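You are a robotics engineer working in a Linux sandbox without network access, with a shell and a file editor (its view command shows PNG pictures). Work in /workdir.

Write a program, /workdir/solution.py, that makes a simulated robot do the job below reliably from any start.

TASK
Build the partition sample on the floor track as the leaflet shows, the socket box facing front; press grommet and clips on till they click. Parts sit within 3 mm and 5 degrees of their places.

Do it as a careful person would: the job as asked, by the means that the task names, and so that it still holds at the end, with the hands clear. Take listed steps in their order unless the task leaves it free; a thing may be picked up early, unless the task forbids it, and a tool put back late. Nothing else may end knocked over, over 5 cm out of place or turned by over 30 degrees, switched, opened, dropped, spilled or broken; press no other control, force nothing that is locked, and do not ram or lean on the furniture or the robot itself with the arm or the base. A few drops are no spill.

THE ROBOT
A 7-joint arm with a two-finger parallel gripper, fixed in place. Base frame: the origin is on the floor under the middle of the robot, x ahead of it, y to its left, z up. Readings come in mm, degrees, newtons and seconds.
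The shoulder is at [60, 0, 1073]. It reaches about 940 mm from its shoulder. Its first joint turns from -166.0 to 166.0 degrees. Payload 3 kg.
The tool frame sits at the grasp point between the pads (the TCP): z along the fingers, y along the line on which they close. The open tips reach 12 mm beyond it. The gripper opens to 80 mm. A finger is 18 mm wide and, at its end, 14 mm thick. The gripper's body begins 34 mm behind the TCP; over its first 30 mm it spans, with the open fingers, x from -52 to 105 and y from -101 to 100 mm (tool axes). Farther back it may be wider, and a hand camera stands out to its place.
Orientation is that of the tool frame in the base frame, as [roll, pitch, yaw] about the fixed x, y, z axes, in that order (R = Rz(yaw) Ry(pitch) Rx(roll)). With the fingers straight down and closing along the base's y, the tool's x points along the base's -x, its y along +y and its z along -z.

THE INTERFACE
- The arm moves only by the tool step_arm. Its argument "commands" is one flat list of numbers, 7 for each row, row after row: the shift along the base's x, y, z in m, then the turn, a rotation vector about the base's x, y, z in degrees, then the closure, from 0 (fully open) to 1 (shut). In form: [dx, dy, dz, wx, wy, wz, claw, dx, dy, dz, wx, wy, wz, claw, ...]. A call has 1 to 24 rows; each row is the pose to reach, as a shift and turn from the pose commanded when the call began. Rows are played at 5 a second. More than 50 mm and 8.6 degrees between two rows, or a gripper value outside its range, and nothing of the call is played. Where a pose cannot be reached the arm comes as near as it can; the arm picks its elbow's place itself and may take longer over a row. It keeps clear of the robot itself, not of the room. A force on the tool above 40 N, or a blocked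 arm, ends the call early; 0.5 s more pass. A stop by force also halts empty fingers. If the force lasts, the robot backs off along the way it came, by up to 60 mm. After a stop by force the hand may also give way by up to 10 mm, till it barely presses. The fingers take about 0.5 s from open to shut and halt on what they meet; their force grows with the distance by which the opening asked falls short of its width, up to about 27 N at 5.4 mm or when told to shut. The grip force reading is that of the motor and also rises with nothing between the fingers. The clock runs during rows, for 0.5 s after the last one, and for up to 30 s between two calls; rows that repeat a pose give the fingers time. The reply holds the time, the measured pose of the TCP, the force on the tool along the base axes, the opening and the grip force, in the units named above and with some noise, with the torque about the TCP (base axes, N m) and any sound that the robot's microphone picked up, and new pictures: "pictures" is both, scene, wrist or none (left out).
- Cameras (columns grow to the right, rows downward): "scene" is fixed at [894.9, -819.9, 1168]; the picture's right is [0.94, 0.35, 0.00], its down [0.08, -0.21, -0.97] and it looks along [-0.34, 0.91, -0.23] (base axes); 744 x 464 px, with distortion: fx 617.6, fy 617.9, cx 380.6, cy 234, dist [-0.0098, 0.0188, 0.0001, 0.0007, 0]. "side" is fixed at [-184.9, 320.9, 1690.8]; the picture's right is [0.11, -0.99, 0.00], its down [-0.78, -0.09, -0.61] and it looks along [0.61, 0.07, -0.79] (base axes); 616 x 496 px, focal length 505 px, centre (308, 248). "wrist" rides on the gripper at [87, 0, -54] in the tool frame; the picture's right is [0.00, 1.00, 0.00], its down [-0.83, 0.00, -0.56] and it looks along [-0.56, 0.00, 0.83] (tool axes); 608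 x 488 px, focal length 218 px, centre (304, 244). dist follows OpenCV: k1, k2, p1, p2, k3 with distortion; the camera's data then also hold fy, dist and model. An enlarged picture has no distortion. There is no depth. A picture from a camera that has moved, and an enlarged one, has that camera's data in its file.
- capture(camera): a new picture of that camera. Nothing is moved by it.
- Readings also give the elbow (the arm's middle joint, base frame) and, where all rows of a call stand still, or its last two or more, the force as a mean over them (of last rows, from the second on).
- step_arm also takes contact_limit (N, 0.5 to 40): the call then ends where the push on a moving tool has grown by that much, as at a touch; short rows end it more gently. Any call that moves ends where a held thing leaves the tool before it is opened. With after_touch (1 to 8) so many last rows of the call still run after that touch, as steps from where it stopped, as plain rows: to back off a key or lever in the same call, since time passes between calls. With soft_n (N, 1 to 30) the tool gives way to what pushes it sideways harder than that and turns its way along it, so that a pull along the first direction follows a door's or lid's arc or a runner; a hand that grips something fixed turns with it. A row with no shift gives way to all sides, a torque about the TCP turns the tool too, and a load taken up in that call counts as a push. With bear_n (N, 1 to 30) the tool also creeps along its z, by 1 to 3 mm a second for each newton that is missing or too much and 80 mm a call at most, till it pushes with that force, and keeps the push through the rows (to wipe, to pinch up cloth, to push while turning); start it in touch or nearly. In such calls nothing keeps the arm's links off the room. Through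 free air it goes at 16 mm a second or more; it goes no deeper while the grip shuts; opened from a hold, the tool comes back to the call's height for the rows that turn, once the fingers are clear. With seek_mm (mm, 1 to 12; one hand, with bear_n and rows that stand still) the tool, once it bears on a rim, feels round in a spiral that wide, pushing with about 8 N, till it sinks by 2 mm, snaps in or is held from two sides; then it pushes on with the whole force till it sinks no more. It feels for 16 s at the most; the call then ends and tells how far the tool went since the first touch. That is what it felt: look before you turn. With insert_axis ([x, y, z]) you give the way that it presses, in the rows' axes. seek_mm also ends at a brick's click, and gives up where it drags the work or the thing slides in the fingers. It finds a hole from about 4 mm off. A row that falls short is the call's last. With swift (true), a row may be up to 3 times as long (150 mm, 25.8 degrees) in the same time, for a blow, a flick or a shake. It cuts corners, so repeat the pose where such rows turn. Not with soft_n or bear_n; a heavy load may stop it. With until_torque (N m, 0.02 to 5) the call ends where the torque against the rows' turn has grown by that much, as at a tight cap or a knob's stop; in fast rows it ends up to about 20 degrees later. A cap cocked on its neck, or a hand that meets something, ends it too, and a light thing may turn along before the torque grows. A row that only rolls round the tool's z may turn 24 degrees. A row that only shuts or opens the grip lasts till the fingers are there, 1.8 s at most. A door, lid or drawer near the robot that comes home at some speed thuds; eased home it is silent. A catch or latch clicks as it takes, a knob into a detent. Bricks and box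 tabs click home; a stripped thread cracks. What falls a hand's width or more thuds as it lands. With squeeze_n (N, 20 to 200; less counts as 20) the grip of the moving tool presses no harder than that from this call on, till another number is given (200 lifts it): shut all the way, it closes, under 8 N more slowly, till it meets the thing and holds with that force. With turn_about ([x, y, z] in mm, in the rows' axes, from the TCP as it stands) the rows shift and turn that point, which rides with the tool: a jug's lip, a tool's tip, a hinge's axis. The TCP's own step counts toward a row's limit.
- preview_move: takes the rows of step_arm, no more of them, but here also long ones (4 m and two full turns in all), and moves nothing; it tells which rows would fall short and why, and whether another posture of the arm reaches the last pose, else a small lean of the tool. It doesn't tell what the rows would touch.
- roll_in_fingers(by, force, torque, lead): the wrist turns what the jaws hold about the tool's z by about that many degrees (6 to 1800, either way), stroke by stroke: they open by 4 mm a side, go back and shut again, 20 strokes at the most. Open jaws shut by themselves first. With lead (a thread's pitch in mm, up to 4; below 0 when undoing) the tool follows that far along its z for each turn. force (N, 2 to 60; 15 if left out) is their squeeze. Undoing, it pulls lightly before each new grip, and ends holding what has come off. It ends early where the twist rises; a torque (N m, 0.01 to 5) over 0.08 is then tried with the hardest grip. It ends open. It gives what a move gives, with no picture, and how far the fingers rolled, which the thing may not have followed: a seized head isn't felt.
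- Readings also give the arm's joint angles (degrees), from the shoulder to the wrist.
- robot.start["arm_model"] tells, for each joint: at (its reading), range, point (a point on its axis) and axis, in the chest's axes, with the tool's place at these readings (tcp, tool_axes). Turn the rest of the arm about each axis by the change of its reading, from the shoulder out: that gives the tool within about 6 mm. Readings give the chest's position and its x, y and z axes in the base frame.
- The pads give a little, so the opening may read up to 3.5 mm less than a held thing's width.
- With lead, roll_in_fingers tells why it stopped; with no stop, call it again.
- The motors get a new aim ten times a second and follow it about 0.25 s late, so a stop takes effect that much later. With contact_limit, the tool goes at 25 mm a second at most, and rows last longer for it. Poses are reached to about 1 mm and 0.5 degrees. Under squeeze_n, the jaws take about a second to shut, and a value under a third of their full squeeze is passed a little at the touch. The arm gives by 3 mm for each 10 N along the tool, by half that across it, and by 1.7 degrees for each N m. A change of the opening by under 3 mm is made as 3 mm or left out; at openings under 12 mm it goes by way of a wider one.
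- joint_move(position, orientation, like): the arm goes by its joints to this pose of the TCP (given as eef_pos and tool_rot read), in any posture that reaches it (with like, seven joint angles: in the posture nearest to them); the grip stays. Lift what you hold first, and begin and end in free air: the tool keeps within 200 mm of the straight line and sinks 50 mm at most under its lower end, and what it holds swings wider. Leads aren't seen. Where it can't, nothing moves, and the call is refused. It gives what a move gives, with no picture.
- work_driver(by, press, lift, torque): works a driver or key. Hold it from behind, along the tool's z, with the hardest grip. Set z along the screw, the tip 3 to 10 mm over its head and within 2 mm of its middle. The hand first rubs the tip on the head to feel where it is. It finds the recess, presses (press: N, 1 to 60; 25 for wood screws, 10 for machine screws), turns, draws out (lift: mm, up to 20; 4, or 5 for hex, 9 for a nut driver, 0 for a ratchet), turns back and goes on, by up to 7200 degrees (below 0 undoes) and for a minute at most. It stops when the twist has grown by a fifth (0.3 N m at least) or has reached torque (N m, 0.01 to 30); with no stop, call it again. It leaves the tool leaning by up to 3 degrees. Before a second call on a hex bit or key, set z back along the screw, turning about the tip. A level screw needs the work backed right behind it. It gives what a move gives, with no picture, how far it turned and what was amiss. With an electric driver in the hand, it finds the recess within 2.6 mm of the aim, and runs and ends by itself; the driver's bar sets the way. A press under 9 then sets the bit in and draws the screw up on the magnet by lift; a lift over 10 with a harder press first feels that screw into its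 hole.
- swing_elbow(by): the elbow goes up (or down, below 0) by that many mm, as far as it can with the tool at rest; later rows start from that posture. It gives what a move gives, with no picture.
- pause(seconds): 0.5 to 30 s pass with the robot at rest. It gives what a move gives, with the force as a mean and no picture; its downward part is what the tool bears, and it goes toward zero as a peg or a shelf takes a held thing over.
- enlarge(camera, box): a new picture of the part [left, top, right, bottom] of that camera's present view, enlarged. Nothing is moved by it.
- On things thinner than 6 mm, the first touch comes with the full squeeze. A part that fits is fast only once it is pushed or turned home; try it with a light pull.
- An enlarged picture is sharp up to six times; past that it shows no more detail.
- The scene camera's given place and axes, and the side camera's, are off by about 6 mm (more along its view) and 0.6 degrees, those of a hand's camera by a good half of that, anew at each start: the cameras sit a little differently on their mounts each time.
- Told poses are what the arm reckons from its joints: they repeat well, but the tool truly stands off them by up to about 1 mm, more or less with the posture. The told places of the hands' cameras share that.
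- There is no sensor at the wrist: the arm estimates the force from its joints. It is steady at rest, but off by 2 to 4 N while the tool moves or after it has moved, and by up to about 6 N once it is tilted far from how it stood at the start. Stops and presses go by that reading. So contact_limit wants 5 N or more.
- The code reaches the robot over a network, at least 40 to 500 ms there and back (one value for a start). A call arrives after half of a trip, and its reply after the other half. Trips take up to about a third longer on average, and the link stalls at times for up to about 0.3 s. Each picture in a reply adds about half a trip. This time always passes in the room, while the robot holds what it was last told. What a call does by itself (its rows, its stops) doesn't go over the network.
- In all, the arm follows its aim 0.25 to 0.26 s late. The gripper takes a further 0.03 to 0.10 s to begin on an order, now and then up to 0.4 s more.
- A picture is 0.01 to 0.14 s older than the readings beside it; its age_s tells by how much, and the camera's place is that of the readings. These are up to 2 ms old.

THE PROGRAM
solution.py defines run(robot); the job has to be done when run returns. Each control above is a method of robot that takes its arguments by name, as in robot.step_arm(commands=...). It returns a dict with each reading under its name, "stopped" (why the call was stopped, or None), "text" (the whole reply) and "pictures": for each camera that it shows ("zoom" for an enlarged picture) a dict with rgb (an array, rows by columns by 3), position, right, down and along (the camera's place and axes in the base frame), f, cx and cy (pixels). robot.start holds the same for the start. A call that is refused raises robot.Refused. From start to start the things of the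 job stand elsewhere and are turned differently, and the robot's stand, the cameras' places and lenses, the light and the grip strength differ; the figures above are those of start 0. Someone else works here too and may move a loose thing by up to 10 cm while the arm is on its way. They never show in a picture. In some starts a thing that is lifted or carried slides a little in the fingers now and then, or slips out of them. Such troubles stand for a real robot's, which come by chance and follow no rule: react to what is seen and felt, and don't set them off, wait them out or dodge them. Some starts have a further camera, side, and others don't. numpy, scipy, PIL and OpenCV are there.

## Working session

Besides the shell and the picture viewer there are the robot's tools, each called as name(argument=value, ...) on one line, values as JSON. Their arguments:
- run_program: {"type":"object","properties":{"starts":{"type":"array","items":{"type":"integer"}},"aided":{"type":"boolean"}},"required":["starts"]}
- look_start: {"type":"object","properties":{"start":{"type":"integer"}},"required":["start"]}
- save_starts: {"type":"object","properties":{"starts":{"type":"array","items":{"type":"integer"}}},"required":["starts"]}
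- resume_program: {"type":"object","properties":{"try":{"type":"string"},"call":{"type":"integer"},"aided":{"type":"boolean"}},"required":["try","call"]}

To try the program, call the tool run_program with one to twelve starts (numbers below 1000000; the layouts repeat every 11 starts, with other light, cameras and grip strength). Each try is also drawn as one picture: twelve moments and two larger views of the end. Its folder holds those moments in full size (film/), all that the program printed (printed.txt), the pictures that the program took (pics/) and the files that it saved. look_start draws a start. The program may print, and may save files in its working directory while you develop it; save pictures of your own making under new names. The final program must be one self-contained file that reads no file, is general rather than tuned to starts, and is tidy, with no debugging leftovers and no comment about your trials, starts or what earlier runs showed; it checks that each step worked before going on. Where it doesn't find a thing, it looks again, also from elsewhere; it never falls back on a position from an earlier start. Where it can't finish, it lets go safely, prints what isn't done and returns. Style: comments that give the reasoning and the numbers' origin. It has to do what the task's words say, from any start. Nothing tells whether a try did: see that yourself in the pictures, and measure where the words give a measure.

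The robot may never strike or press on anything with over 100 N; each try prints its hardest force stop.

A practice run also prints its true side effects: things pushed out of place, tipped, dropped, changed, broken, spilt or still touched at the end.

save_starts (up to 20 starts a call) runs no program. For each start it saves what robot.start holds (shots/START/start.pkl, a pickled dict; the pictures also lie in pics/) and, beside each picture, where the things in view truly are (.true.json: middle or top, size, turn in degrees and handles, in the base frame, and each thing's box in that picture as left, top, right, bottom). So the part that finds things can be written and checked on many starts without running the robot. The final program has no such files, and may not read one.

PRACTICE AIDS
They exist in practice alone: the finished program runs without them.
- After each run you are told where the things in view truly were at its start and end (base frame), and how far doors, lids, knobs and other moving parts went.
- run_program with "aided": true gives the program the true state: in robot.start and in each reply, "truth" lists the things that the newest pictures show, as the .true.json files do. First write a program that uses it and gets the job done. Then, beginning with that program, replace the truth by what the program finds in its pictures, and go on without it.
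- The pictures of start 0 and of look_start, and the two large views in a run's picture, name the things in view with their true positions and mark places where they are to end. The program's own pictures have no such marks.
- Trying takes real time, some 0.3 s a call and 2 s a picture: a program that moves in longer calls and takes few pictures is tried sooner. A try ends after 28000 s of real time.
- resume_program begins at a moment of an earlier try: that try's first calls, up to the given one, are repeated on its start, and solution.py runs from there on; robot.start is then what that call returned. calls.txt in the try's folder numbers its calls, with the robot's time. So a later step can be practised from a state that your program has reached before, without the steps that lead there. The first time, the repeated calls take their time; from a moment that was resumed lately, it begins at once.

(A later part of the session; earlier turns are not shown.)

```bash
cd /workdir && sed -n 1,260p solution.py
```

```text
"""Builds the partition sample as its leaflet shows.

The hand camera is the only eye. The floor track, which has many straight edges, calibrates it; all
other things are found by laying their shapes over its pictures. For each step of the leaflet a grasp
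is chosen that suits both the part's present pose and its place; a part that lies the wrong way is set
down and taken anew. Parts are lowered by sight and feel, measured once they are in, and grommet and
clips are pressed till a click is heard. After any trouble the job looks again and goes on from there.
"""
import collections
import contextlib
import functools
import itertools

import cv2
import numpy as np
from scipy import ndimage
from scipy.spatial import ConvexHull
from scipy.spatial.transform import Rotation

# ---------------------------------------------------------------------------
# Poses: 4 x 4 matrices, millimetres and degrees.
# ---------------------------------------------------------------------------


def shift(x=0.0, y=0.0, z=0.0):
    T = np.eye(4)
    T[:3, 3] = x, y, z
    return T


def turn(axis, angle):
    T = np.eye(4)
    T[:3, :3] = Rotation.from_euler(axis, angle, degrees=True).as_matrix()
    return T


def twist(six):
    """The pose of a shift and a rotation vector (radians)."""
    T = shift(*six[:3])
    T[:3, :3] = Rotation.from_rotvec(six[3:6]).as_matrix()
    return T


def untwist(T):
    return np.r_[T[:3, 3], Rotation.from_matrix(T[:3, :3]).as_rotvec()]


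def inv(T):
    out = np.eye(4)
    out[:3, :3] = T[:3, :3].T
    out[:3, 3] = -T[:3, :3].T @ T[:3, 3]
    return out


def moved(pose, axes, move):
    """A pose after a move given in other axes. It is squared up, as rounding errors would multiply."""
    return twist(untwist(pose @ axes @ move @ inv(axes)))


def apply(T, points):
    return np.asarray(points, float) @ T[:3, :3].T + T[:3, 3]


def apart(A, B):
    """Distance and angle between two poses."""
    six = untwist(inv(A) @ B)
    return np.linalg.norm(six[:3]), np.degrees(np.linalg.norm(six[3:]))


def between(A, B, share):
    """The pose that share of the straight way from A to B."""
    T = A @ twist(np.r_[0, 0, 0, untwist(inv(A) @ B)[3:] * share])
    T[:3, 3] = A[:3, 3] + (B[:3, 3] - A[:3, 3]) * share
    return T


def straight(start, end, step):
    """Poses that lead straight to end, step mm and as many degrees (6 at the most) apart; none if it is there."""
    way, angle = apart(start, end)
    n = int(np.ceil(max(way / step, angle / min(6, step)) - 1e-3))
    return [between(start, end, (i + 1) / n) for i in range(n)]


def heading(vector):
    return np.degrees(np.arctan2(vector[1], vector[0]))


def unit(v):
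    return v / (np.linalg.norm(v, axis=-1, keepdims=True) + 1e-12)


# ---------------------------------------------------------------------------
# Shapes: convex solids (for hiding and for collisions) and the edges that a
# camera can see on them.
# ---------------------------------------------------------------------------


def block(xs, ys, zs):
    return np.array(list(itertools.product(xs, ys, zs)), float)


def drum(radius, zs, x=0.0, y=0.0):
    a = np.radians(np.arange(0, 360, 22.5))
    return np.array([(x + radius * c, y + radius * s, z)
                     for z in zs for c, s in zip(np.cos(a), np.sin(a))])


def both(value):
    return -value, value


def path(points, closed=False):
    """The straight edges that join these points in turn."""
    points = list(points)
    return list(zip(points, points[1:] + points[:1] if closed else points[1:]))


def frame(xs, ys, z):
    """The four edges of a level rectangle."""
    return path([(xs[0], ys[0], z), (xs[1], ys[0], z), (xs[1], ys[1], z), (xs[0], ys[1], z)], True)


def posts(corners, zs):
    return [((x, y, zs[0]), (x, y, zs[1])) for x, y in corners]


def cage(xs, ys, zs):
    """The twelve edges of a block."""
    return frame(xs, ys, zs[0]) + frame(xs, ys, zs[1]) + posts(itertools.product(xs, ys), zs)


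class Shape:
    """solids: corner lists; lines: pairs of ends; rings: (x, y, z, radius), level;
    tubes: (x, y, radius, low, high), upright, of which only the outline shows."""

    def __init__(self, solids, lines=(), rings=(), tubes=(), spacing=3.0, trim=1.5):
        self.solids, self.tubes, self.spacing = solids, tubes, spacing
        self.faces = [np.unique(ConvexHull(s).equations.round(6), axis=0) for s in solids]
        self.corners = np.vstack(solids)
        self.low, self.high = self.corners.min(0), self.corners.max(0)
        self.middle = (self.low + self.high) / 2
        self.radius = np.linalg.norm(self.corners - self.middle, axis=1).max()
        # Points well inside, at which its colour is read.
        self.inner = np.vstack([share * s + (1 - share) * s.mean(0) for s in solids for share in (0.4, 0.8)])
        marks = [np.zeros((0, 7))]
        for a, b in np.array(lines, float):
            length = np.linalg.norm(b - a)
            n = max(1, int((length - 2 * trim) / spacing))
            at = trim + (np.arange(n) + 0.5) / n * (length - 2 * trim)
            marks.append(np.c_[a + np.outer(at, unit(b - a)), np.tile(unit(b - a), (n, 1)), np.full(n, len(marks))])
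        for x, y, z, r in rings:
            a = np.linspace(0, 2 * np.pi, max(12, int(4 * np.pi * r / spacing)), endpoint=False)
            marks.append(np.c_[x + r * np.cos(a), y + r * np.sin(a), z + 0 * a,
                               -np.sin(a), np.cos(a), 0 * a, np.full(len(a), len(marks))])
        self.marks = np.vstack(marks)

    def hull(self):
        return Shape([self.corners])

    def core(self):
        return Shape([self.middle + 0.8 * (self.corners - self.middle)])

    def skeleton(self):
        """Points along the solids' edges: two convex bodies can only meet at one of these."""
        points = []
        for solid in self.solids:
            hull = ConvexHull(solid)
            for face, corners in enumerate(hull.simplices):
                for k, other in enumerate(hull.neighbors[face]):
                    if other > face and hull.equations[face, :3] @ hull.equations[other, :3] < 0.999:
                        a, b = solid[np.delete(corners, k)]
                        length = np.linalg.norm(b - a)
                        points.append(np.linspace(a, b, 2 + int(length / max(4, length / 24))))
        return np.unique(np.vstack(points).round(2), axis=0)

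    def edges(self, eye):
        """Points on the edges and their directions, for an eye at this place in the shape's frame."""
        marks = [self.marks]
        for x, y, r, low, high in self.tubes:
            far = np.hypot(eye[0] - x, eye[1] - y)
            z = np.arange(low + 1, high - 0.9, self.spacing / 2)
            for a in both(np.arccos(r / far)) if far > 1.5 * r else ():
                a += np.arctan2(eye[1] - y, eye[0] - x)
                marks.append(np.c_[np.tile([x + r * np.cos(a), y + r * np.sin(a)], (len(z), 1)), z,
                                   np.tile([0, 0, 1, 0], (len(z), 1))])
        marks = np.vstack(marks)
        return marks[:, :3], marks[:, 3:6], marks[:, 6]

    def cut(self, eye, points, grow):
        """Where each ray from the eye (0) through a point (1) first meets the shape; inf if never."""
        rays = points - eye
        first = np.full(len(points), np.inf)
        for faces in self.faces:
            start = faces[:, :3] @ eye + faces[:, 3] - grow
            slope = rays @ faces[:, :3].T
            at = -start / np.where(np.abs(slope) < 1e-9, 1e-9, slope)
            enter = np.where(slope < -1e-9, at, 0).max(1)
            leave = np.where(slope >= -1e-9, at, np.inf).min(1)
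            first = np.where(enter < leave, np.minimum(first, enter), first)
        return first

    def faces_eye(self, eye, points):
        """Which of the shape's own points show. The edges of a face that is seen at under
        2 degrees (0.5 mm in 15) don't count: they run into the outline and would be matched with it."""
        seen = self.cut(eye, points, -0.12) >= 1
        seen[seen] = (1 - self.cut(eye, points[seen], 0.5)) * np.linalg.norm(points[seen] - eye, axis=1) < 15
        return seen

    def stray(self, one, other):
        """How far the farthest corner moves between two poses."""
        return np.linalg.norm(apply(one - other, self.corners), axis=1).max()

    def gap(self, points):
        """How far each point lies outside the shape (a little low near corners)."""
        return np.min([(points @ f[:, :3].T + f[:, 3]).max(1) for f in self.faces], axis=0)


class Thing:
    """A shape at a pose in the base frame, or in the tool's frame while it is held."""

    def __init__(self, shape, pose, held=False):
        self.shape, self.pose, self.held = shape, pose, held

    def pose_in(self, view):
        return view.tool @ self.pose if self.held else self.pose

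    @property
    def middle(self):
        return apply(self.pose, self.shape.middle)


def clearance(things, others, enough=30.0):
    """The smallest gap between two sets of things, enough at the most; it is negative
    where they overlap, and not worked out any further below -4."""
    least = enough
    for a, b in itertools.product(things, others):
        if least < -4:
            break
        if np.linalg.norm(a.middle - b.middle) > a.shape.radius + b.shape.radius + least:
            continue
        for one, two in ((a, b), (b, a)):
            points = apply(inv(two.pose) @ one.pose, one.shape.skeleton)
            points = points[((points > two.shape.low - least) & (points < two.shape.high + least)).all(1)]
            if len(points):
                least = min(least, two.shape.gap(points).min())
    return least


def lowest(things):
    return min(apply(t.pose, t.shape.corners)[:, 2].min() for t in things)


# The hand in the tool's frame: the data sheet's figures, rounded outward.
PALM = Shape([
    np.vstack([block(both(21), both(102), [-34]), block(both(32), both(102), [-108])]),
    block((-53, -25), both(18), (-84, -42)),
    block((-46, 46), (-90, 46), (-260, -108)),
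```

```bash
cd /workdir && cp solution.py final_2.py && mkdir -p v/src_final2 && cp src/* v/src_final2/ 2>/dev/null; ls v
```

```text
a.png
b.png
d1.txt
fallen0.pkl
fallen1.pkl
fallen10.pkl
fallen11.pkl
fallen12.pkl
fallen13.pkl
fallen14.pkl
fallen15.pkl
fallen16.pkl
fallen17.pkl
fallen18.pkl
fallen19.pkl
fallen2.pkl
fallen20.pkl
fallen21.pkl
fallen22.pkl
fallen23.pkl
fallen24.pkl
fallen25.pkl
fallen26.pkl
fallen27.pkl
fallen28.pkl
fallen3.pkl
fallen30.pkl
fallen31.pkl
fallen32.pkl
fallen33.pkl
fallen34.pkl
fallen35.pkl
fallen4.pkl
fallen5.pkl
fallen6.pkl
fallen8.pkl
fallen9.pkl
final.py
keep_probe.py
lay_a.txt
lay_b.txt
o1
o1.txt
o2
o2.txt
old
oldrun
p1.txt
p2.txt
s0.txt
s1.txt
s2.txt
src_before_tidy
src_final1
src_final2
top.png
```

run_program(starts=[113,114,115,116,117,118,119,120,121,122,123])

```text
start 113: the program ran to its end; ended at 1144 s after 687 calls; force stops 0; side effects: none; picture: runs/053_start113/film.png
truly, at the start (base frame, mm): steel stud middle [-12.0, 651.0, 805.0], turned -159.0 degrees; steel stud middle [134.0, 697.0, 805.0], turned 126.0 degrees; steel stud middle [293.0, 820.0, 805.0], turned 70.0 degrees; wool slab middle [679.0, 452.0, 793.0], turned -129.0 degrees; blue socket box middle [764.0, 410.0, 782.0], turned 126.0 degrees; head track middle [269.0, 340.0, 757.0], turned -41.0 degrees; white conduit middle [597.0, 244.0, 793.0], turned -135.0 degrees; green plasterboard middle [186.0, 716.0, 815.0], turned -45.0 degrees; pink plasterboard middle [231.0, 762.0, 815.0], turned -45.0 degrees; black grommet middle [381.0, 355.0, 748.0], turned 91.0 degrees; orange clip middle [566.0, 356.0, 751.0], turned -25.0 degrees; orange clip middle [468.0, 289.0, 751.0], turned -101.0 degrees
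truly, at the end (base frame, mm): steel stud middle [331.0, 560.0, 825.0], turned -45.0 degrees; steel stud middle [489.0, 403.0, 825.0], turned 135.0 degrees; steel stud middle [411.0, 481.0, 825.0], turned -45.0 degrees; wool slab middle [372.0, 519.0, 831.0], turned -45.0 degrees; blue socket box middle [449.0, 442.0, 820.0], turned -45.0 degrees; head track middle [410.0, 482.0, 882.0], turned -45.0 degrees; white conduit middle [449.0, 442.0, 895.0], turned 94.0 degrees; green plasterboard middle [386.0, 458.0, 825.0], turned -45.0 degrees; pink plasterboard middle [433.0, 505.0, 825.0], turned -45.0 degrees; black grommet middle [449.0, 443.0, 893.0], turned 111.0 degrees; orange clip middle [481.0, 411.0, 888.0], turned 135.0 degrees; orange clip middle [339.0, 552.0, 888.0], turned 135.0 degrees; leaflet middle [665.0, 716.0, 873.0], turned -44.0 degrees
left clip: the clip is not where it was

start 114: the program ran to its end; ended at 1224 s after 746 calls; force stops 0; side effects: none; picture: runs/053_start114/film.png
truly, at the start (base frame, mm): steel stud middle [600.0, 575.0, 805.0], turned 28.0 degrees; steel stud middle [118.0, 674.0, 805.0], turned -134.0 degrees; steel stud middle [240.0, 649.0, 805.0], turned -128.0 degrees; wool slab middle [556.0, 701.0, 793.0], turned 70.0 degrees; blue socket box middle [767.0, 286.0, 782.0], turned -94.0 degrees; head track middle [344.0, 491.0, 757.0], turned -59.0 degrees; white conduit middle [668.0, 315.0, 793.0], turned -135.0 degrees; green plasterboard middle [257.0, 787.0, 815.0], turned -45.0 degrees; pink plasterboard middle [302.0, 832.0, 815.0], turned -45.0 degrees; black grommet middle [552.0, 244.0, 748.0], turned 158.0 degrees; orange clip middle [504.0, 322.0, 751.0], turned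 -90.0 degrees; orange clip middle [472.0, 231.0, 751.0], turned -133.0 degrees
truly, at the end (base frame, mm): steel stud middle [559.0, 473.0, 825.0], turned 135.0 degrees; steel stud middle [402.0, 630.0, 825.0], turned -45.0 degrees; steel stud middle [481.0, 551.0, 825.0], turned -45.0 degrees; wool slab middle [442.0, 590.0, 831.0], turned -45.0 degrees; blue socket box middle [519.0, 512.0, 820.0], turned -45.0 degrees; head track middle [480.0, 552.0, 882.0], turned -45.0 degrees; white conduit middle [519.0, 512.0, 895.0], turned -30.0 degrees; green plasterboard middle [457.0, 529.0, 825.0], turned -45.0 degrees; pink plasterboard middle [504.0, 576.0, 825.0], turned -45.0 degrees; black grommet middle [520.0, 513.0, 893.0], turned 10.0 degrees; orange clip middle [410.0, 623.0, 888.0], turned -45.0 degrees; orange clip middle [551.0, 481.0, 888.0], turned 135.0 degrees; leaflet middle [768.0, 723.0, 873.0], turned -44.0 degrees
head track: the head track is not where it was

start 115: the program ran to its end; ended at 1779 s after 1021 calls; force stops 0; side effects: none; picture: runs/053_start115/film.png
truly, at the start (base frame, mm): steel stud middle [37.0, 671.0, 805.0], turned -46.0 degrees; steel stud middle [161.0, 581.0, 805.0], turned 130.0 degrees; steel stud middle [406.0, 714.0, 805.0], turned 47.0 degrees; wool slab middle [632.0, 119.0, 793.0], turned -66.0 degrees; blue socket box middle [800.0, 156.0, 782.0], turned 179.0 degrees; head track middle [307.0, 353.0, 757.0], turned 126.0 degrees; white conduit middle [668.0, 173.0, 793.0], turned -135.0 degrees; green plasterboard middle [257.0, 646.0, 815.0], turned -45.0 degrees; pink plasterboard middle [302.0, 691.0, 815.0], turned -45.0 degrees; black grommet middle [605.0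, 221.0, 748.0], turned 1.0 degrees; orange clip middle [447.0, 163.0, 751.0], turned -138.0 degrees; orange clip middle [729.0, 35.0, 751.0], turned 140.0 degrees
truly, at the end (base frame, mm): steel stud middle [402.0, 489.0, 825.0], turned -45.0 degrees; steel stud middle [481.0, 410.0, 825.0], turned -45.0 degrees; steel stud middle [559.0, 332.0, 825.0], turned 135.0 degrees; wool slab middle [443.0, 449.0, 831.0], turned -45.0 degrees; blue socket box middle [519.0, 371.0, 820.0], turned -45.0 degrees; head track middle [481.0, 411.0, 882.0], turned -45.0 degrees; white conduit middle [519.0, 372.0, 895.0], turned -153.0 degrees; green plasterboard middle [457.0, 387.0, 825.0], turned -45.0 degrees; pink plasterboard middle [504.0, 434.0, 825.0], turned -45.0 degrees; black grommet middle [520.0, 372.0, 893.0], turned -82.0 degrees; orange clip middle [551.0, 340.0, 888.0], turned 135.0 degrees; orange clip middle [410.0, 482.0, 888.0], turned -45.0 degrees; leaflet middle [733.0, 549.0, 873.0], turned -32.0 degrees
head track: the head track slipped out
green board: the green board slipped out
pink board: the pink board slipped out
right clip: something near the clip has been moved
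right clip: the clip slipped out
may be off its place: pink board

start 116: the program ran to its end; ended at 1261 s after 685 calls; force stops 0; side effects: none; picture: runs/053_start116/film.png
truly, at the start (base frame, mm): steel stud middle [456.0, 574.0, 805.0], turned -169.0 degrees; steel stud middle [320.0, 753.0, 805.0], turned 19.0 degrees; steel stud middle [123.0, 633.0, 805.0], turned -23.0 degrees; wool slab middle [607.0, 370.0, 793.0], turned -121.0 degrees; blue socket box middle [698.0, 316.0, 782.0], turned 8.0 degrees; head track middle [288.0, 393.0, 757.0], turned -69.0 degrees; white conduit middle [597.0, 244.0, 793.0], turned -135.0 degrees; green plasterboard middle [186.0, 716.0, 815.0], turned -45.0 degrees; pink plasterboard middle [231.0, 762.0, 815.0], turned -45.0 degrees; black grommet middle [479.0, 180.0, 748.0], turned -46.0 degrees; orange clip middle [411.0, 231.0, 751.0], turned 12.0 degrees; orange clip middle [759.0, 200.0, 751.0], turned 178.0 degrees
truly, at the end (base frame, mm): steel stud middle [411.0, 481.0, 825.0], turned -45.0 degrees; steel stud middle [489.0, 402.0, 825.0], turned 135.0 degrees; steel stud middle [331.0, 560.0, 825.0], turned -45.0 degrees; wool slab middle [371.0, 519.0, 831.0], turned 135.0 degrees; blue socket box middle [450.0, 442.0, 820.0], turned -45.0 degrees; head track middle [410.0, 481.0, 882.0], turned -45.0 degrees; white conduit middle [450.0, 442.0, 895.0], turned 65.0 degrees; green plasterboard middle [386.0, 458.0, 825.0], turned -45.0 degrees; pink plasterboard middle [433.0, 505.0, 825.0], turned -45.0 degrees; black grommet middle [449.0, 442.0, 893.0], turned 72.0 degrees; orange clip middle [339.0, 552.0, 888.0], turned -45.0 degrees; orange clip middle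 [481.0, 410.0, 888.0], turned -45.0 degrees; leaflet middle [670.0, 638.0, 873.0], turned -42.0 degrees

start 117: the program ran to its end; ended at 1295 s after 696 calls; force stops 0; side effects: none; picture: runs/053_start117/film.png
truly, at the start (base frame, mm): steel stud middle [748.0, 341.0, 805.0], turned -125.0 degrees; steel stud middle [436.0, 324.0, 805.0], turned 61.0 degrees; steel stud middle [283.0, 420.0, 805.0], turned -2.0 degrees; wool slab middle [628.0, 141.0, 793.0], turned -176.0 degrees; blue socket box middle [580.0, -168.0, 782.0], turned -60.0 degrees; head track middle [320.0, 88.0, 757.0], turned -108.0 degrees; white conduit middle [445.0, -200.0, 793.0], turned -180.0 degrees; green plasterboard middle [488.0, 425.0, 815.0], turned -90.0 degrees; pink plasterboard middle [552.0, 425.0, 815.0], turned -90.0 degrees; black grommet middle [489.0, -299.0, 748.0], turned 37.0 degrees; orange clip middle [287.0, -246.0, 751.0], turned 29.0 degrees; orange clip middle [635.0, -67.0, 751.0], turned -95.0 degrees
truly, at the end (base frame, mm): steel stud middle [481.0, -11.0, 825.0], turned 90.0 degrees; steel stud middle [480.0, 99.0, 825.0], turned -90.0 degrees; steel stud middle [480.0, 210.0, 825.0], turned -90.0 degrees; wool slab middle [480.0, 153.0, 831.0], turned -90.0 degrees; blue socket box middle [480.0, 43.0, 820.0], turned -90.0 degrees; head track middle [481.0, 99.0, 882.0], turned -90.0 degrees; white conduit middle [480.0, 43.0, 895.0], turned -67.0 degrees; green plasterboard middle [447.0, 101.0, 825.0], turned -90.0 degrees; pink plasterboard middle [514.0, 100.0, 825.0], turned -90.0 degrees; black grommet middle [481.0, 44.0, 893.0], turned 71.0 degrees; orange clip middle [481.0, -1.0, 888.0], turned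 -90.0 degrees; orange clip middle [480.0, 199.0, 888.0], turned -90.0 degrees; leaflet middle [814.0, 65.0, 873.0], turned -85.0 degrees

start 118: the program ran to its end; ended at 1094 s after 674 calls; force stops 0; side effects: none; picture: runs/053_start118/film.png
truly, at the start (base frame, mm): steel stud middle [61.0, 555.0, 805.0], turned 177.0 degrees; steel stud middle [104.0, 661.0, 805.0], turned -25.0 degrees; steel stud middle [296.0, 797.0, 805.0], turned -134.0 degrees; wool slab middle [676.0, 239.0, 793.0], turned 118.0 degrees; blue socket box middle [668.0, 410.0, 782.0], turned 139.0 degrees; head track middle [211.0, 455.0, 757.0], turned 161.0 degrees; white conduit middle [527.0, 315.0, 793.0], turned -135.0 degrees; green plasterboard middle [115.0, 787.0, 815.0], turned -45.0 degrees; pink plasterboard middle [161.0, 832.0, 815.0], turned -45.0 degrees; black grommet middle [430.0, 652.0, 748.0], turned -130.0 degrees; orange clip middle [525.0, 425.0, 751.0], turned -26.0 degrees; orange clip middle [575.0, 231.0, 751.0], turned 53.0 degrees; leaflet middle [608.0, 733.0, 873.0], turned -38.0 degrees
truly, at the end (base frame, mm): steel stud middle [339.0, 551.0, 825.0], turned -45.0 degrees; steel stud middle [261.0, 630.0, 825.0], turned -45.0 degrees; steel stud middle [418.0, 473.0, 825.0], turned 135.0 degrees; wool slab middle [300.0, 590.0, 831.0], turned 135.0 degrees; blue socket box middle [379.0, 513.0, 820.0], turned -45.0 degrees; head track middle [339.0, 552.0, 882.0], turned -45.0 degrees; white conduit middle [379.0, 513.0, 895.0], turned 131.0 degrees; green plasterboard middle [316.0, 528.0, 825.0], turned -45.0 degrees; pink plasterboard middle [363.0, 575.0, 825.0], turned -45.0 degrees; black grommet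 middle [379.0, 513.0, 893.0], turned -117.0 degrees; orange clip middle [269.0, 623.0, 888.0], turned 135.0 degrees; orange clip middle [410.0, 481.0, 888.0], turned -47.0 degrees; leaflet middle [608.0, 733.0, 873.0], turned -38.0 degrees
right clip: the clip is not where it was

start 119: the program ran to its end; ended at 1128 s after 690 calls; force stops 0; side effects: none; picture: runs/053_start119/film.png
truly, at the start (base frame, mm): steel stud middle [233.0, 828.0, 805.0], turned 120.0 degrees; steel stud middle [308.0, 647.0, 805.0], turned -48.0 degrees; steel stud middle [196.0, 466.0, 805.0], turned -137.0 degrees; wool slab middle [731.0, 226.0, 793.0], turned 21.0 degrees; blue socket box middle [627.0, 318.0, 782.0], turned 41.0 degrees; head track middle [309.0, 286.0, 757.0], turned 126.0 degrees; white conduit middle [527.0, 244.0, 793.0], turned -135.0 degrees; green plasterboard middle [115.0, 716.0, 815.0], turned -45.0 degrees; pink plasterboard middle [160.0, 762.0, 815.0], turned -45.0 degrees; black grommet middle [413.0, 576.0, 748.0], turned -142.0 degrees; orange clip middle [478.0, 288.0, 751.0], turned 110.0 degrees; orange clip middle [504.0, 154.0, 751.0], turned 103.0 degrees
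truly, at the end (base frame, mm): steel stud middle [418.0, 403.0, 825.0], turned 135.0 degrees; steel stud middle [261.0, 560.0, 825.0], turned -45.0 degrees; steel stud middle [340.0, 481.0, 825.0], turned -45.0 degrees; wool slab middle [302.0, 519.0, 831.0], turned 135.0 degrees; blue socket box middle [379.0, 443.0, 820.0], turned -45.0 degrees; head track middle [339.0, 481.0, 882.0], turned -45.0 degrees; white conduit middle [379.0, 443.0, 895.0], turned -11.0 degrees; green plasterboard middle [316.0, 456.0, 825.0], turned -45.0 degrees; pink plasterboard middle [364.0, 504.0, 825.0], turned -45.0 degrees; black grommet middle [378.0, 442.0, 893.0], turned -176.0 degrees; orange clip middle [410.0, 411.0, 888.0], turned 135.0 degrees; orange clip middle [268.0, 552.0, 888.0], turned -45.0 degrees; leaflet middle [571.0, 684.0, 873.0], turned -61.0 degrees

start 120: the program ran to its end; ended at 1052 s after 669 calls; force stops 0; side effects: none; picture: runs/053_start120/film.png
truly, at the start (base frame, mm): steel stud middle [81.0, 590.0, 805.0], turned -111.0 degrees; steel stud middle [222.0, 531.0, 805.0], turned -47.0 degrees; steel stud middle [48.0, 749.0, 805.0], turned -152.0 degrees; wool slab middle [590.0, 451.0, 793.0], turned 66.0 degrees; blue socket box middle [646.0, 364.0, 782.0], turned 10.0 degrees; head track middle [205.0, 435.0, 757.0], turned -49.0 degrees; white conduit middle [527.0, 315.0, 793.0], turned -135.0 degrees; green plasterboard middle [115.0, 787.0, 815.0], turned -45.0 degrees; pink plasterboard middle [161.0, 832.0, 815.0], turned -45.0 degrees; black grommet middle [422.0, 645.0, 748.0], turned -85.0 degrees; orange clip middle [384.0, 298.0, 751.0], turned 144.0 degrees; orange clip middle [593.0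, 201.0, 751.0], turned -107.0 degrees
truly, at the end (base frame, mm): steel stud middle [340.0, 552.0, 825.0], turned -45.0 degrees; steel stud middle [418.0, 473.0, 825.0], turned 135.0 degrees; steel stud middle [261.0, 630.0, 825.0], turned -45.0 degrees; wool slab middle [301.0, 589.0, 831.0], turned 135.0 degrees; blue socket box middle [379.0, 513.0, 820.0], turned -45.0 degrees; head track middle [339.0, 552.0, 882.0], turned -45.0 degrees; white conduit middle [379.0, 513.0, 895.0], turned 63.0 degrees; green plasterboard middle [316.0, 528.0, 825.0], turned -45.0 degrees; pink plasterboard middle [363.0, 576.0, 825.0], turned -45.0 degrees; black grommet middle [379.0, 513.0, 893.0], turned -94.0 degrees; orange clip middle [410.0, 481.0, 888.0], turned 135.0 degrees; orange clip middle [269.0, 623.0, 888.0], turned 135.0 degrees; leaflet middle [639.0, 713.0, 873.0], turned -34.0 degrees

start 121: the program ran to its end; ended at 1519 s after 745 calls; force stops 0; side effects: none; picture: runs/053_start121/film.png
truly, at the start (base frame, mm): steel stud middle [417.0, 690.0, 805.0], turned 171.0 degrees; steel stud middle [304.0, 725.0, 805.0], turned -120.0 degrees; steel stud middle [109.0, 526.0, 805.0], turned -143.0 degrees; wool slab middle [785.0, 283.0, 793.0], turned -178.0 degrees; blue socket box middle [700.0, 51.0, 782.0], turned 100.0 degrees; head track middle [248.0, 383.0, 757.0], turned -51.0 degrees; white conduit middle [598.0, 173.0, 793.0], turned -135.0 degrees; green plasterboard middle [186.0, 646.0, 815.0], turned -45.0 degrees; pink plasterboard middle [231.0, 691.0, 815.0], turned -45.0 degrees; black grommet middle [476.0, 179.0, 748.0], turned 158.0 degrees; orange clip middle [380.0, 161.0, 751.0], turned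 -118.0 degrees; orange clip middle [580.0, 382.0, 751.0], turned 36.0 degrees; leaflet middle [679.0, 575.0, 873.0], turned -41.0 degrees
truly, at the end (base frame, mm): steel stud middle [410.0, 410.0, 825.0], turned -45.0 degrees; steel stud middle [332.0, 489.0, 825.0], turned -45.0 degrees; steel stud middle [489.0, 332.0, 825.0], turned 135.0 degrees; wool slab middle [371.0, 449.0, 831.0], turned -45.0 degrees; blue socket box middle [450.0, 371.0, 820.0], turned -44.0 degrees; head track middle [411.0, 410.0, 882.0], turned -45.0 degrees; white conduit middle [450.0, 371.0, 895.0], turned -75.0 degrees; green plasterboard middle [387.0, 386.0, 825.0], turned -45.0 degrees; pink plasterboard middle [434.0, 434.0, 825.0], turned -45.0 degrees; black grommet middle [450.0, 371.0, 893.0], turned 164.0 degrees; orange clip middle [481.0, 339.0, 888.0], turned -45.0 degrees; orange clip middle [340.0, 481.0, 888.0], turned 135.0 degrees; leaflet middle [679.0, 575.0, 873.0], turned -41.0 degrees
green board: the green board slipped out

start 122: the program ran to its end; ended at 1431 s after 818 calls; force stops 0; side effects: none; picture: runs/053_start122/film.png
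truly, at the start (base frame, mm): steel stud middle [178.0, 718.0, 805.0], turned 51.0 degrees; steel stud middle [-43.0, 335.0, 805.0], turned 140.0 degrees; steel stud middle [-165.0, 360.0, 805.0], turned 151.0 degrees; wool slab middle [496.0, 398.0, 793.0], turned 157.0 degrees; blue socket box middle [636.0, 641.0, 782.0], turned 130.0 degrees; head track middle [174.0, 387.0, 757.0], turned -7.0 degrees; white conduit middle [550.0, 495.0, 793.0], turned -90.0 degrees; green plasterboard middle [-75.0, 538.0, 815.0], turned 0.0 degrees; pink plasterboard middle [-75.0, 602.0, 815.0], turned 0.0 degrees; black grommet middle [484.0, 503.0, 748.0], turned -71.0 degrees; orange clip middle [431.0, 682.0, 751.0], turned -115.0 degrees; orange clip middle [366.0, 379.0, 751.0], turned 138.0 degrees
truly, at the end (base frame, mm): steel stud middle [139.0, 530.0, 825.0], turned 0.0 degrees; steel stud middle [361.0, 530.0, 825.0], turned -180.0 degrees; steel stud middle [250.0, 530.0, 825.0], turned 0.0 degrees; wool slab middle [194.0, 531.0, 831.0], turned 180.0 degrees; blue socket box middle [305.0, 529.0, 820.0], turned 0.0 degrees; head track middle [250.0, 530.0, 882.0], turned 0.0 degrees; white conduit middle [305.0, 530.0, 895.0], turned 69.0 degrees; green plasterboard middle [250.0, 497.0, 825.0], turned 0.0 degrees; pink plasterboard middle [250.0, 563.0, 825.0], turned 0.0 degrees; black grommet middle [305.0, 530.0, 893.0], turned -144.0 degrees; orange clip middle [350.0, 530.0, 888.0], turned 180.0 degrees; orange clip middle [150.0, 530.0, 888.0], turned 0.0 degrees; leaflet middle [225.0, 876.0, 873.0], turned 0.0 degrees
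right clip: there was no way to take the clip

start 123: the program ran to its end; ended at 1180 s after 678 calls; force stops 0; side effects: none; picture: runs/053_start123/film.png
truly, at the start (base frame, mm): steel stud middle [696.0, -361.0, 805.0], turned -143.0 degrees; steel stud middle [659.0, -46.0, 805.0], turned -177.0 degrees; steel stud middle [938.0, -216.0, 805.0], turned -103.0 degrees; wool slab middle [436.0, -560.0, 793.0], turned 157.0 degrees; blue socket box middle [484.0, -656.0, 782.0], turned 90.0 degrees; head track middle [468.0, -193.0, 757.0], turned 29.0 degrees; white conduit middle [315.0, -527.0, 793.0], turned 135.0 degrees; green plasterboard middle [787.0, -115.0, 815.0], turned -135.0 degrees; pink plasterboard middle [832.0, -161.0, 815.0], turned -135.0 degrees; black grommet middle [388.0, -620.0, 748.0], turned 155.0 degrees; orange clip middle [215.0, -467.0, 751.0], turned 138.0 degrees; orange clip middle [255.0, -623.0, 751.0], turned -85.0 degrees
truly, at the end (base frame, mm): steel stud middle [552.0, -339.0, 825.0], turned -135.0 degrees; steel stud middle [630.0, -261.0, 825.0], turned -135.0 degrees; steel stud middle [473.0, -418.0, 825.0], turned 45.0 degrees; wool slab middle [590.0, -301.0, 831.0], turned -135.0 degrees; blue socket box middle [512.0, -379.0, 820.0], turned -134.0 degrees; head track middle [552.0, -339.0, 882.0], turned -135.0 degrees; white conduit middle [512.0, -379.0, 895.0], turned -56.0 degrees; green plasterboard middle [528.0, -316.0, 825.0], turned -135.0 degrees; pink plasterboard middle [575.0, -363.0, 825.0], turned -135.0 degrees; black grommet middle [513.0, -379.0, 893.0], turned -159.0 degrees; orange clip middle [481.0, -410.0, 888.0], turned 45.0 degrees; orange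 clip middle [623.0, -269.0, 888.0], turned -135.0 degrees; leaflet middle [792.0, -535.0, 873.0], turned -148.0 degrees
```

```bash
cd /workdir && ls runs/053_start115 && cat runs/053_start115/printed.txt && cat > chk.py <<'EOF'
import re,sys,numpy as np
txt='''113 steel stud middle [331.0, 560.0, 825.0], turned -45.0 degrees; steel stud middle [489.0, 403.0, 825.0], turned 135.0 degrees; steel stud middle [411.0, 481.0, 825.0], turned -45.0 degrees; wool slab middle [372.0, 519.0, 831.0], turned -45.0 degrees; blue socket box middle [449.0, 442.0, 820.0], turned -45.0 degrees; head track middle [410.0, 482.0, 882.0], turned -45.0 degrees; white conduit middle [449.0, 442.0, 895.0], turned 94.0 degrees; green plasterboard middle [386.0, 458.0, 825.0], turned -45.0 degrees; pink plasterboard middle [433.0, 505.0, 825.0], turned -45.0 degrees; black grommet middle [449.0, 443.0, 893.0], turned 111.0 degrees; orange clip middle [481.0, 411.0, 888.0], turned 135.0 degrees; orange clip middle [339.0, 552.0, 888.0], turned 135.0 degrees
114 steel stud middle [559.0, 473.0, 825.0], turned 135.0 degrees; steel stud middle [402.0, 630.0, 825.0], turned -45.0 degrees; steel stud middle [481.0, 551.0, 825.0], turned -45.0 degrees; wool slab middle [442.0, 590.0, 831.0], turned -45.0 degrees; blue socket box middle [519.0, 512.0, 820.0], turned -45.0 degrees; head track middle [480.0, 552.0, 882.0], turned -45.0 degrees; white conduit middle [519.0, 512.0, 895.0], turned -30.0 degrees; green plasterboard middle [457.0, 529.0, 825.0], turned -45.0 degrees; pink plasterboard middle [504.0, 576.0, 825.0], turned -45.0 degrees; black grommet middle [520.0, 513.0, 893.0], turned 10.0 degrees; orange clip middle [410.0, 623.0, 888.0], turned -45.0 degrees; orange clip middle [551.0, 481.0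, 888.0], turned 135.0 degrees
115 steel stud middle [402.0, 489.0, 825.0], turned -45.0 degrees; steel stud middle [481.0, 410.0, 825.0], turned -45.0 degrees; steel stud middle [559.0, 332.0, 825.0], turned 135.0 degrees; wool slab middle [443.0, 449.0, 831.0], turned -45.0 degrees; blue socket box middle [519.0, 371.0, 820.0], turned -45.0 degrees; head track middle [481.0, 411.0, 882.0], turned -45.0 degrees; white conduit middle [519.0, 372.0, 895.0], turned -153.0 degrees; green plasterboard middle [457.0, 387.0, 825.0], turned -45.0 degrees; pink plasterboard middle [504.0, 434.0, 825.0], turned -45.0 degrees; black grommet middle [520.0, 372.0, 893.0], turned -82.0 degrees; orange clip middle [551.0, 340.0, 888.0], turned 135.0 degrees; orange clip middle [410.0, 482.0, 888.0], turned -45.0 degrees
116 steel stud middle [411.0, 481.0, 825.0], turned -45.0 degrees; steel stud middle [489.0, 402.0, 825.0], turned 135.0 degrees; steel stud middle [331.0, 560.0, 825.0], turned -45.0 degrees; wool slab middle [371.0, 519.0, 831.0], turned 135.0 degrees; blue socket box middle [450.0, 442.0, 820.0], turned -45.0 degrees; head track middle [410.0, 481.0, 882.0], turned -45.0 degrees; white conduit middle [450.0, 442.0, 895.0], turned 65.0 degrees; green plasterboard middle [386.0, 458.0, 825.0], turned -45.0 degrees; pink plasterboard middle [433.0, 505.0, 825.0], turned -45.0 degrees; black grommet middle [449.0, 442.0, 893.0], turned 72.0 degrees; orange clip middle [339.0, 552.0, 888.0], turned -45.0 degrees; orange clip middle [481.0, 410.0, 888.0], turned -45.0 degrees
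117 steel stud middle [481.0, -11.0, 825.0], turned 90.0 degrees; steel stud middle [480.0, 99.0, 825.0], turned -90.0 degrees; steel stud middle [480.0, 210.0, 825.0], turned -90.0 degrees; wool slab middle [480.0, 153.0, 831.0], turned -90.0 degrees; blue socket box middle [480.0, 43.0, 820.0], turned -90.0 degrees; head track middle [481.0, 99.0, 882.0], turned -90.0 degrees; white conduit middle [480.0, 43.0, 895.0], turned -67.0 degrees; green plasterboard middle [447.0, 101.0, 825.0], turned -90.0 degrees; pink plasterboard middle [514.0, 100.0, 825.0], turned -90.0 degrees; black grommet middle [481.0, 44.0, 893.0], turned 71.0 degrees; orange clip middle [481.0, -1.0, 888.0], turned -90.0 degrees; orange clip middle [480.0, 199.0, 888.0], turned -90.0 degrees
118 steel stud middle [339.0, 551.0, 825.0], turned -45.0 degrees; steel stud middle [261.0, 630.0, 825.0], turned -45.0 degrees; steel stud middle [418.0, 473.0, 825.0], turned 135.0 degrees; wool slab middle [300.0, 590.0, 831.0], turned 135.0 degrees; blue socket box middle [379.0, 513.0, 820.0], turned -45.0 degrees; head track middle [339.0, 552.0, 882.0], turned -45.0 degrees; white conduit middle [379.0, 513.0, 895.0], turned 131.0 degrees; green plasterboard middle [316.0, 528.0, 825.0], turned -45.0 degrees; pink plasterboard middle [363.0, 575.0, 825.0], turned -45.0 degrees; black grommet middle [379.0, 513.0, 893.0], turned -117.0 degrees; orange clip middle [269.0, 623.0, 888.0], turned 135.0 degrees; orange clip middle [410.0, 481.0, 888.0], turned -47.0 degrees
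119 steel stud middle [418.0, 403.0, 825.0], turned 135.0 degrees; steel stud middle [261.0, 560.0, 825.0], turned -45.0 degrees; steel stud middle [340.0, 481.0, 825.0], turned -45.0 degrees; wool slab middle [302.0, 519.0, 831.0], turned 135.0 degrees; blue socket box middle [379.0, 443.0, 820.0], turned -45.0 degrees; head track middle [339.0, 481.0, 882.0], turned -45.0 degrees; white conduit middle [379.0, 443.0, 895.0], turned -11.0 degrees; green plasterboard middle [316.0, 456.0, 825.0], turned -45.0 degrees; pink plasterboard middle [364.0, 504.0, 825.0], turned -45.0 degrees; black grommet middle [378.0, 442.0, 893.0], turned -176.0 degrees; orange clip middle [410.0, 411.0, 888.0], turned 135.0 degrees; orange clip middle [268.0, 552.0, 888.0], turned -45.0 degrees
120 steel stud middle [340.0, 552.0, 825.0], turned -45.0 degrees; steel stud middle [418.0, 473.0, 825.0], turned 135.0 degrees; steel stud middle [261.0, 630.0, 825.0], turned -45.0 degrees; wool slab middle [301.0, 589.0, 831.0], turned 135.0 degrees; blue socket box middle [379.0, 513.0, 820.0], turned -45.0 degrees; head track middle [339.0, 552.0, 882.0], turned -45.0 degrees; white conduit middle [379.0, 513.0, 895.0], turned 63.0 degrees; green plasterboard middle [316.0, 528.0, 825.0], turned -45.0 degrees; pink plasterboard middle [363.0, 576.0, 825.0], turned -45.0 degrees; black grommet middle [379.0, 513.0, 893.0], turned -94.0 degrees; orange clip middle [410.0, 481.0, 888.0], turned 135.0 degrees; orange clip middle [269.0, 623.0, 888.0], turned 135.0 degrees
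121 steel stud middle [410.0, 410.0, 825.0], turned -45.0 degrees; steel stud middle [332.0, 489.0, 825.0], turned -45.0 degrees; steel stud middle [489.0, 332.0, 825.0], turned 135.0 degrees; wool slab middle [371.0, 449.0, 831.0], turned -45.0 degrees; blue socket box middle [450.0, 371.0, 820.0], turned -44.0 degrees; head track middle [411.0, 410.0, 882.0], turned -45.0 degrees; white conduit middle [450.0, 371.0, 895.0], turned -75.0 degrees; green plasterboard middle [387.0, 386.0, 825.0], turned -45.0 degrees; pink plasterboard middle [434.0, 434.0, 825.0], turned -45.0 degrees; black grommet middle [450.0, 371.0, 893.0], turned 164.0 degrees; orange clip middle [481.0, 339.0, 888.0], turned -45.0 degrees; orange clip middle [340.0, 481.0, 888.0], turned 135.0 degrees
122 steel stud middle [139.0, 530.0, 825.0], turned 0.0 degrees; steel stud middle [361.0, 530.0, 825.0], turned -180.0 degrees; steel stud middle [250.0, 530.0, 825.0], turned 0.0 degrees; wool slab middle [194.0, 531.0, 831.0], turned 180.0 degrees; blue socket box middle [305.0, 529.0, 820.0], turned 0.0 degrees; head track middle [250.0, 530.0, 882.0], turned 0.0 degrees; white conduit middle [305.0, 530.0, 895.0], turned 69.0 degrees; green plasterboard middle [250.0, 497.0, 825.0], turned 0.0 degrees; pink plasterboard middle [250.0, 563.0, 825.0], turned 0.0 degrees; black grommet middle [305.0, 530.0, 893.0], turned -144.0 degrees; orange clip middle [350.0, 530.0, 888.0], turned 180.0 degrees; orange clip middle [150.0, 530.0, 888.0], turned 0.0 degrees
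123 steel stud middle [552.0, -339.0, 825.0], turned -135.0 degrees; steel stud middle [630.0, -261.0, 825.0], turned -135.0 degrees; steel stud middle [473.0, -418.0, 825.0], turned 45.0 degrees; wool slab middle [590.0, -301.0, 831.0], turned -135.0 degrees; blue socket box middle [512.0, -379.0, 820.0], turned -134.0 degrees; head track middle [552.0, -339.0, 882.0], turned -135.0 degrees; white conduit middle [512.0, -379.0, 895.0], turned -56.0 degrees; green plasterboard middle [528.0, -316.0, 825.0], turned -135.0 degrees; pink plasterboard middle [575.0, -363.0, 825.0], turned -135.0 degrees; black grommet middle [513.0, -379.0, 893.0], turned -159.0 degrees; orange clip middle [481.0, -410.0, 888.0], turned 45.0 degrees; orange clip middle [623.0, -269.0, 888.0], turned -135.0 degrees'''
want={'steel stud':[(-111,0,825),(0,0,825),(111,0,825)],'wool slab':[(-55.5,0,831)],'blue socket box':[(55.5,0,820)],'head track':[(0,0,882)],'white conduit':[(55.5,0,895)],'green plasterboard':[(0,-33.3,825)],'pink plasterboard':[(0,33.3,825)],'black grommet':[(55.5,0,893)],'orange clip':[(-100,0,888),(100,0,888)]}
for line in txt.split('\n'):
    s,rest=line.split(' ',1)
    items=[(m[0].strip(),np.array(eval(m[1])),float(m[2])) for m in re.findall(r'([a-z ]+) middle (\[[^\]]*\]), turned ([-\d.]+)',rest)]
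    studs=[i for i in items if i[0]=='steel stud']
    c=np.mean([i[1] for i in studs],0); yaw=[i[2] for i in items if i[0]=='green plasterboard'][0]
    a=np.radians(yaw); R=np.array([[np.cos(a),np.sin(a),0],[-np.sin(a),np.cos(a),0],[0,0,1]])
    worst=[];ang=[]
    for n,p,t in items:
        q=R@(p-c*[1,1,0])
        worst.append((min(np.linalg.norm(q-w) for w in want[n]),n))
        if n not in('white conduit','black grommet'):
            per=360 if n=='blue socket box' else 180
            ang.append((abs((t-yaw+per/2)%per-per/2),n))
    print(s,'worst mm %.1f %s'%max(worst),'| worst deg %.0f %s'%max(ang), '| pink %.1f'%[w for w,n in worst if n.startswith('pink')][0])
EOF
python3 chk.py; md5sum solution.py
```

```text
calls.txt
film
film.png
pics
printed.txt
solution.py
head track: the head track slipped out
green board: the green board slipped out
pink board: the pink board slipped out
right clip: something near the clip has been moved
right clip: the clip slipped out
may be off its place: pink board
113 worst mm 1.8 wool slab | worst deg 0 wool slab | pink 0.9
114 worst mm 1.2 green plasterboard | worst deg 0 wool slab | pink 1.1
115 worst mm 1.7 wool slab | worst deg 0 wool slab | pink 0.2
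116 worst mm 1.2 wool slab | worst deg 0 wool slab | pink 1.0
117 worst mm 1.9 wool slab | worst deg 0 wool slab | pink 0.8
118 worst mm 1.0 orange clip | worst deg 2 orange clip | pink 0.2
119 worst mm 2.2 wool slab | worst deg 0 wool slab | pink 1.2
120 worst mm 2.0 wool slab | worst deg 0 wool slab | pink 0.8
121 worst mm 0.8 green plasterboard | worst deg 1 blue socket box | pink 0.2
122 worst mm 1.1 wool slab | worst deg 0 wool slab | pink 0.3
123 worst mm 1.3 wool slab | worst deg 1 blue socket box | pink 0.2
acbcfe4b6c70fb8540b5565a0fc73619  solution.py
```

View /workdir/runs/053_start115/film.png

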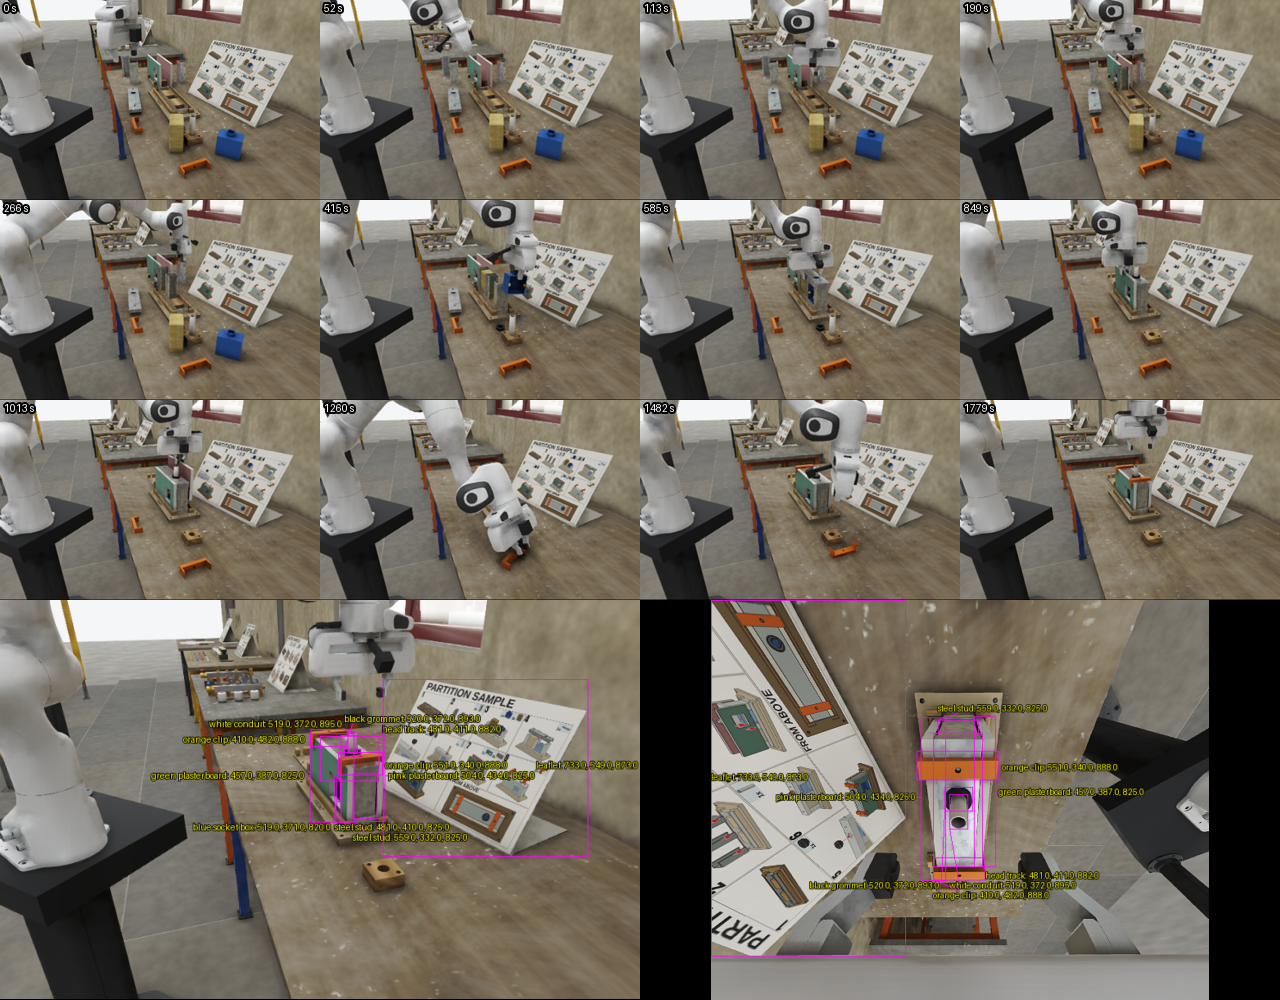

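```bash
cd /workdir && for d in runs/053_start*; do echo "$d clicks: $(grep -ci click $d/calls.txt) thuds: $(grep -ci thud $d/calls.txt) same file: $(cmp -s $d/solution.py solution.py && echo yes)"; done; head -3 runs/053_start115/calls.txt | cut -c1-200; grep -n -i "click" solution.py; grep -n -i -E "#.*(run [0-9]|runs|tries showed|practice|seed|layout|debug|todo)" solution.py; grep -n "print(" solution.py; sed -n '/^def run/,$p' solution.py
```

```text
runs/053_start113 clicks: 0 thuds: 0 same file: yes
runs/053_start114 clicks: 0 thuds: 0 same file: yes
runs/053_start115 clicks: 0 thuds: 0 same file: yes
runs/053_start116 clicks: 0 thuds: 0 same file: yes
runs/053_start117 clicks: 0 thuds: 0 same file: yes
runs/053_start118 clicks: 0 thuds: 0 same file: yes
runs/053_start119 clicks: 0 thuds: 0 same file: yes
runs/053_start120 clicks: 0 thuds: 0 same file: yes
runs/053_start121 clicks: 0 thuds: 0 same file: yes
runs/053_start122 clicks: 0 thuds: 0 same file: yes
runs/053_start123 clicks: 0 thuds: 0 same file: yes
1 2.1 s step_arm
2 3.2 s pause
3 3.3 s enlarge
7:clips are pressed till a click is heard. After any trouble the job looks again and goes on from there.
481:Place = collections.namedtuple('Place', 'name kind pose entry guides along loose slack clicks',
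491:    Place('grommet', GROMMET, shift(55.5, 0, 127), 7, ['head track'], loose=2, clicks=True),
495:    Place('left clip', CLIP, shift(-100, 0, 114), 20, ['head track'], loose=5, slack=1, clicks=True),
496:    Place('right clip', CLIP, shift(100, 0, 114), 20, ['head track'], loose=5, slack=1, clicks=True)]
1276:        self.clicks = 0
1287:        self.clicks += any(word in str(reply.get('heard')) for word in ('snap', 'click'))
1999:        self.clicked = set()     # the names of the places whose parts have clicked home
2297:        clicks = arm.clicks
2309:        self.let_go(arm.pose @ part.pose if place.clicks else self.base.pose @ place.pose)
2311:        if arm.clicks > clicks:
2312:            self.clicked.add(place.name)
2333:        adds about 2.5 N for each mm; it ends at a click, at most newtons, or at the robot's own stop."""
2345:        clicks, idle = arm.clicks, arm.rest()[2]
2348:            if not went or arm.clicks > clicks or arm.force[2] - idle > most:
2350:        if arm.clicks > clicks:
2351:            self.clicked.add(name)
2395:        return place.name in self.built and (not place.clicks or place.name in self.clicked)
2467:            near = way < 3 + place.loose * place.clicks and angle < (16 if part.kind in ROUND else 5)
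2470:                self.clicked.discard(place.name)
2489:            self.clicked.discard(name)
2493:        if not place.clicks:
2502:            raise Trouble('it did not click')
2537:                print('%s: %s' % (place.name, 'the %s slipped out' % self.held.kind.name if slipped else trouble))
2560:        print('stopped: %s' % trouble)
2565:            print('not done: %s' % place.name)
2567:            print('may be off its place: %s' % place.name)
def run(robot):
    builder = Builder(robot)
    try:
        builder.build()
    except (Trouble, robot.Refused) as trouble:
        print('stopped: %s' % trouble)
    with contextlib.suppress(robot.Refused):
        builder.withdraw()
    for place in PLACES:
        if not builder.done(place):
            print('not done: %s' % place.name)
        elif not builder.sits(place.name):
            print('may be off its place: %s' % place.name)
```

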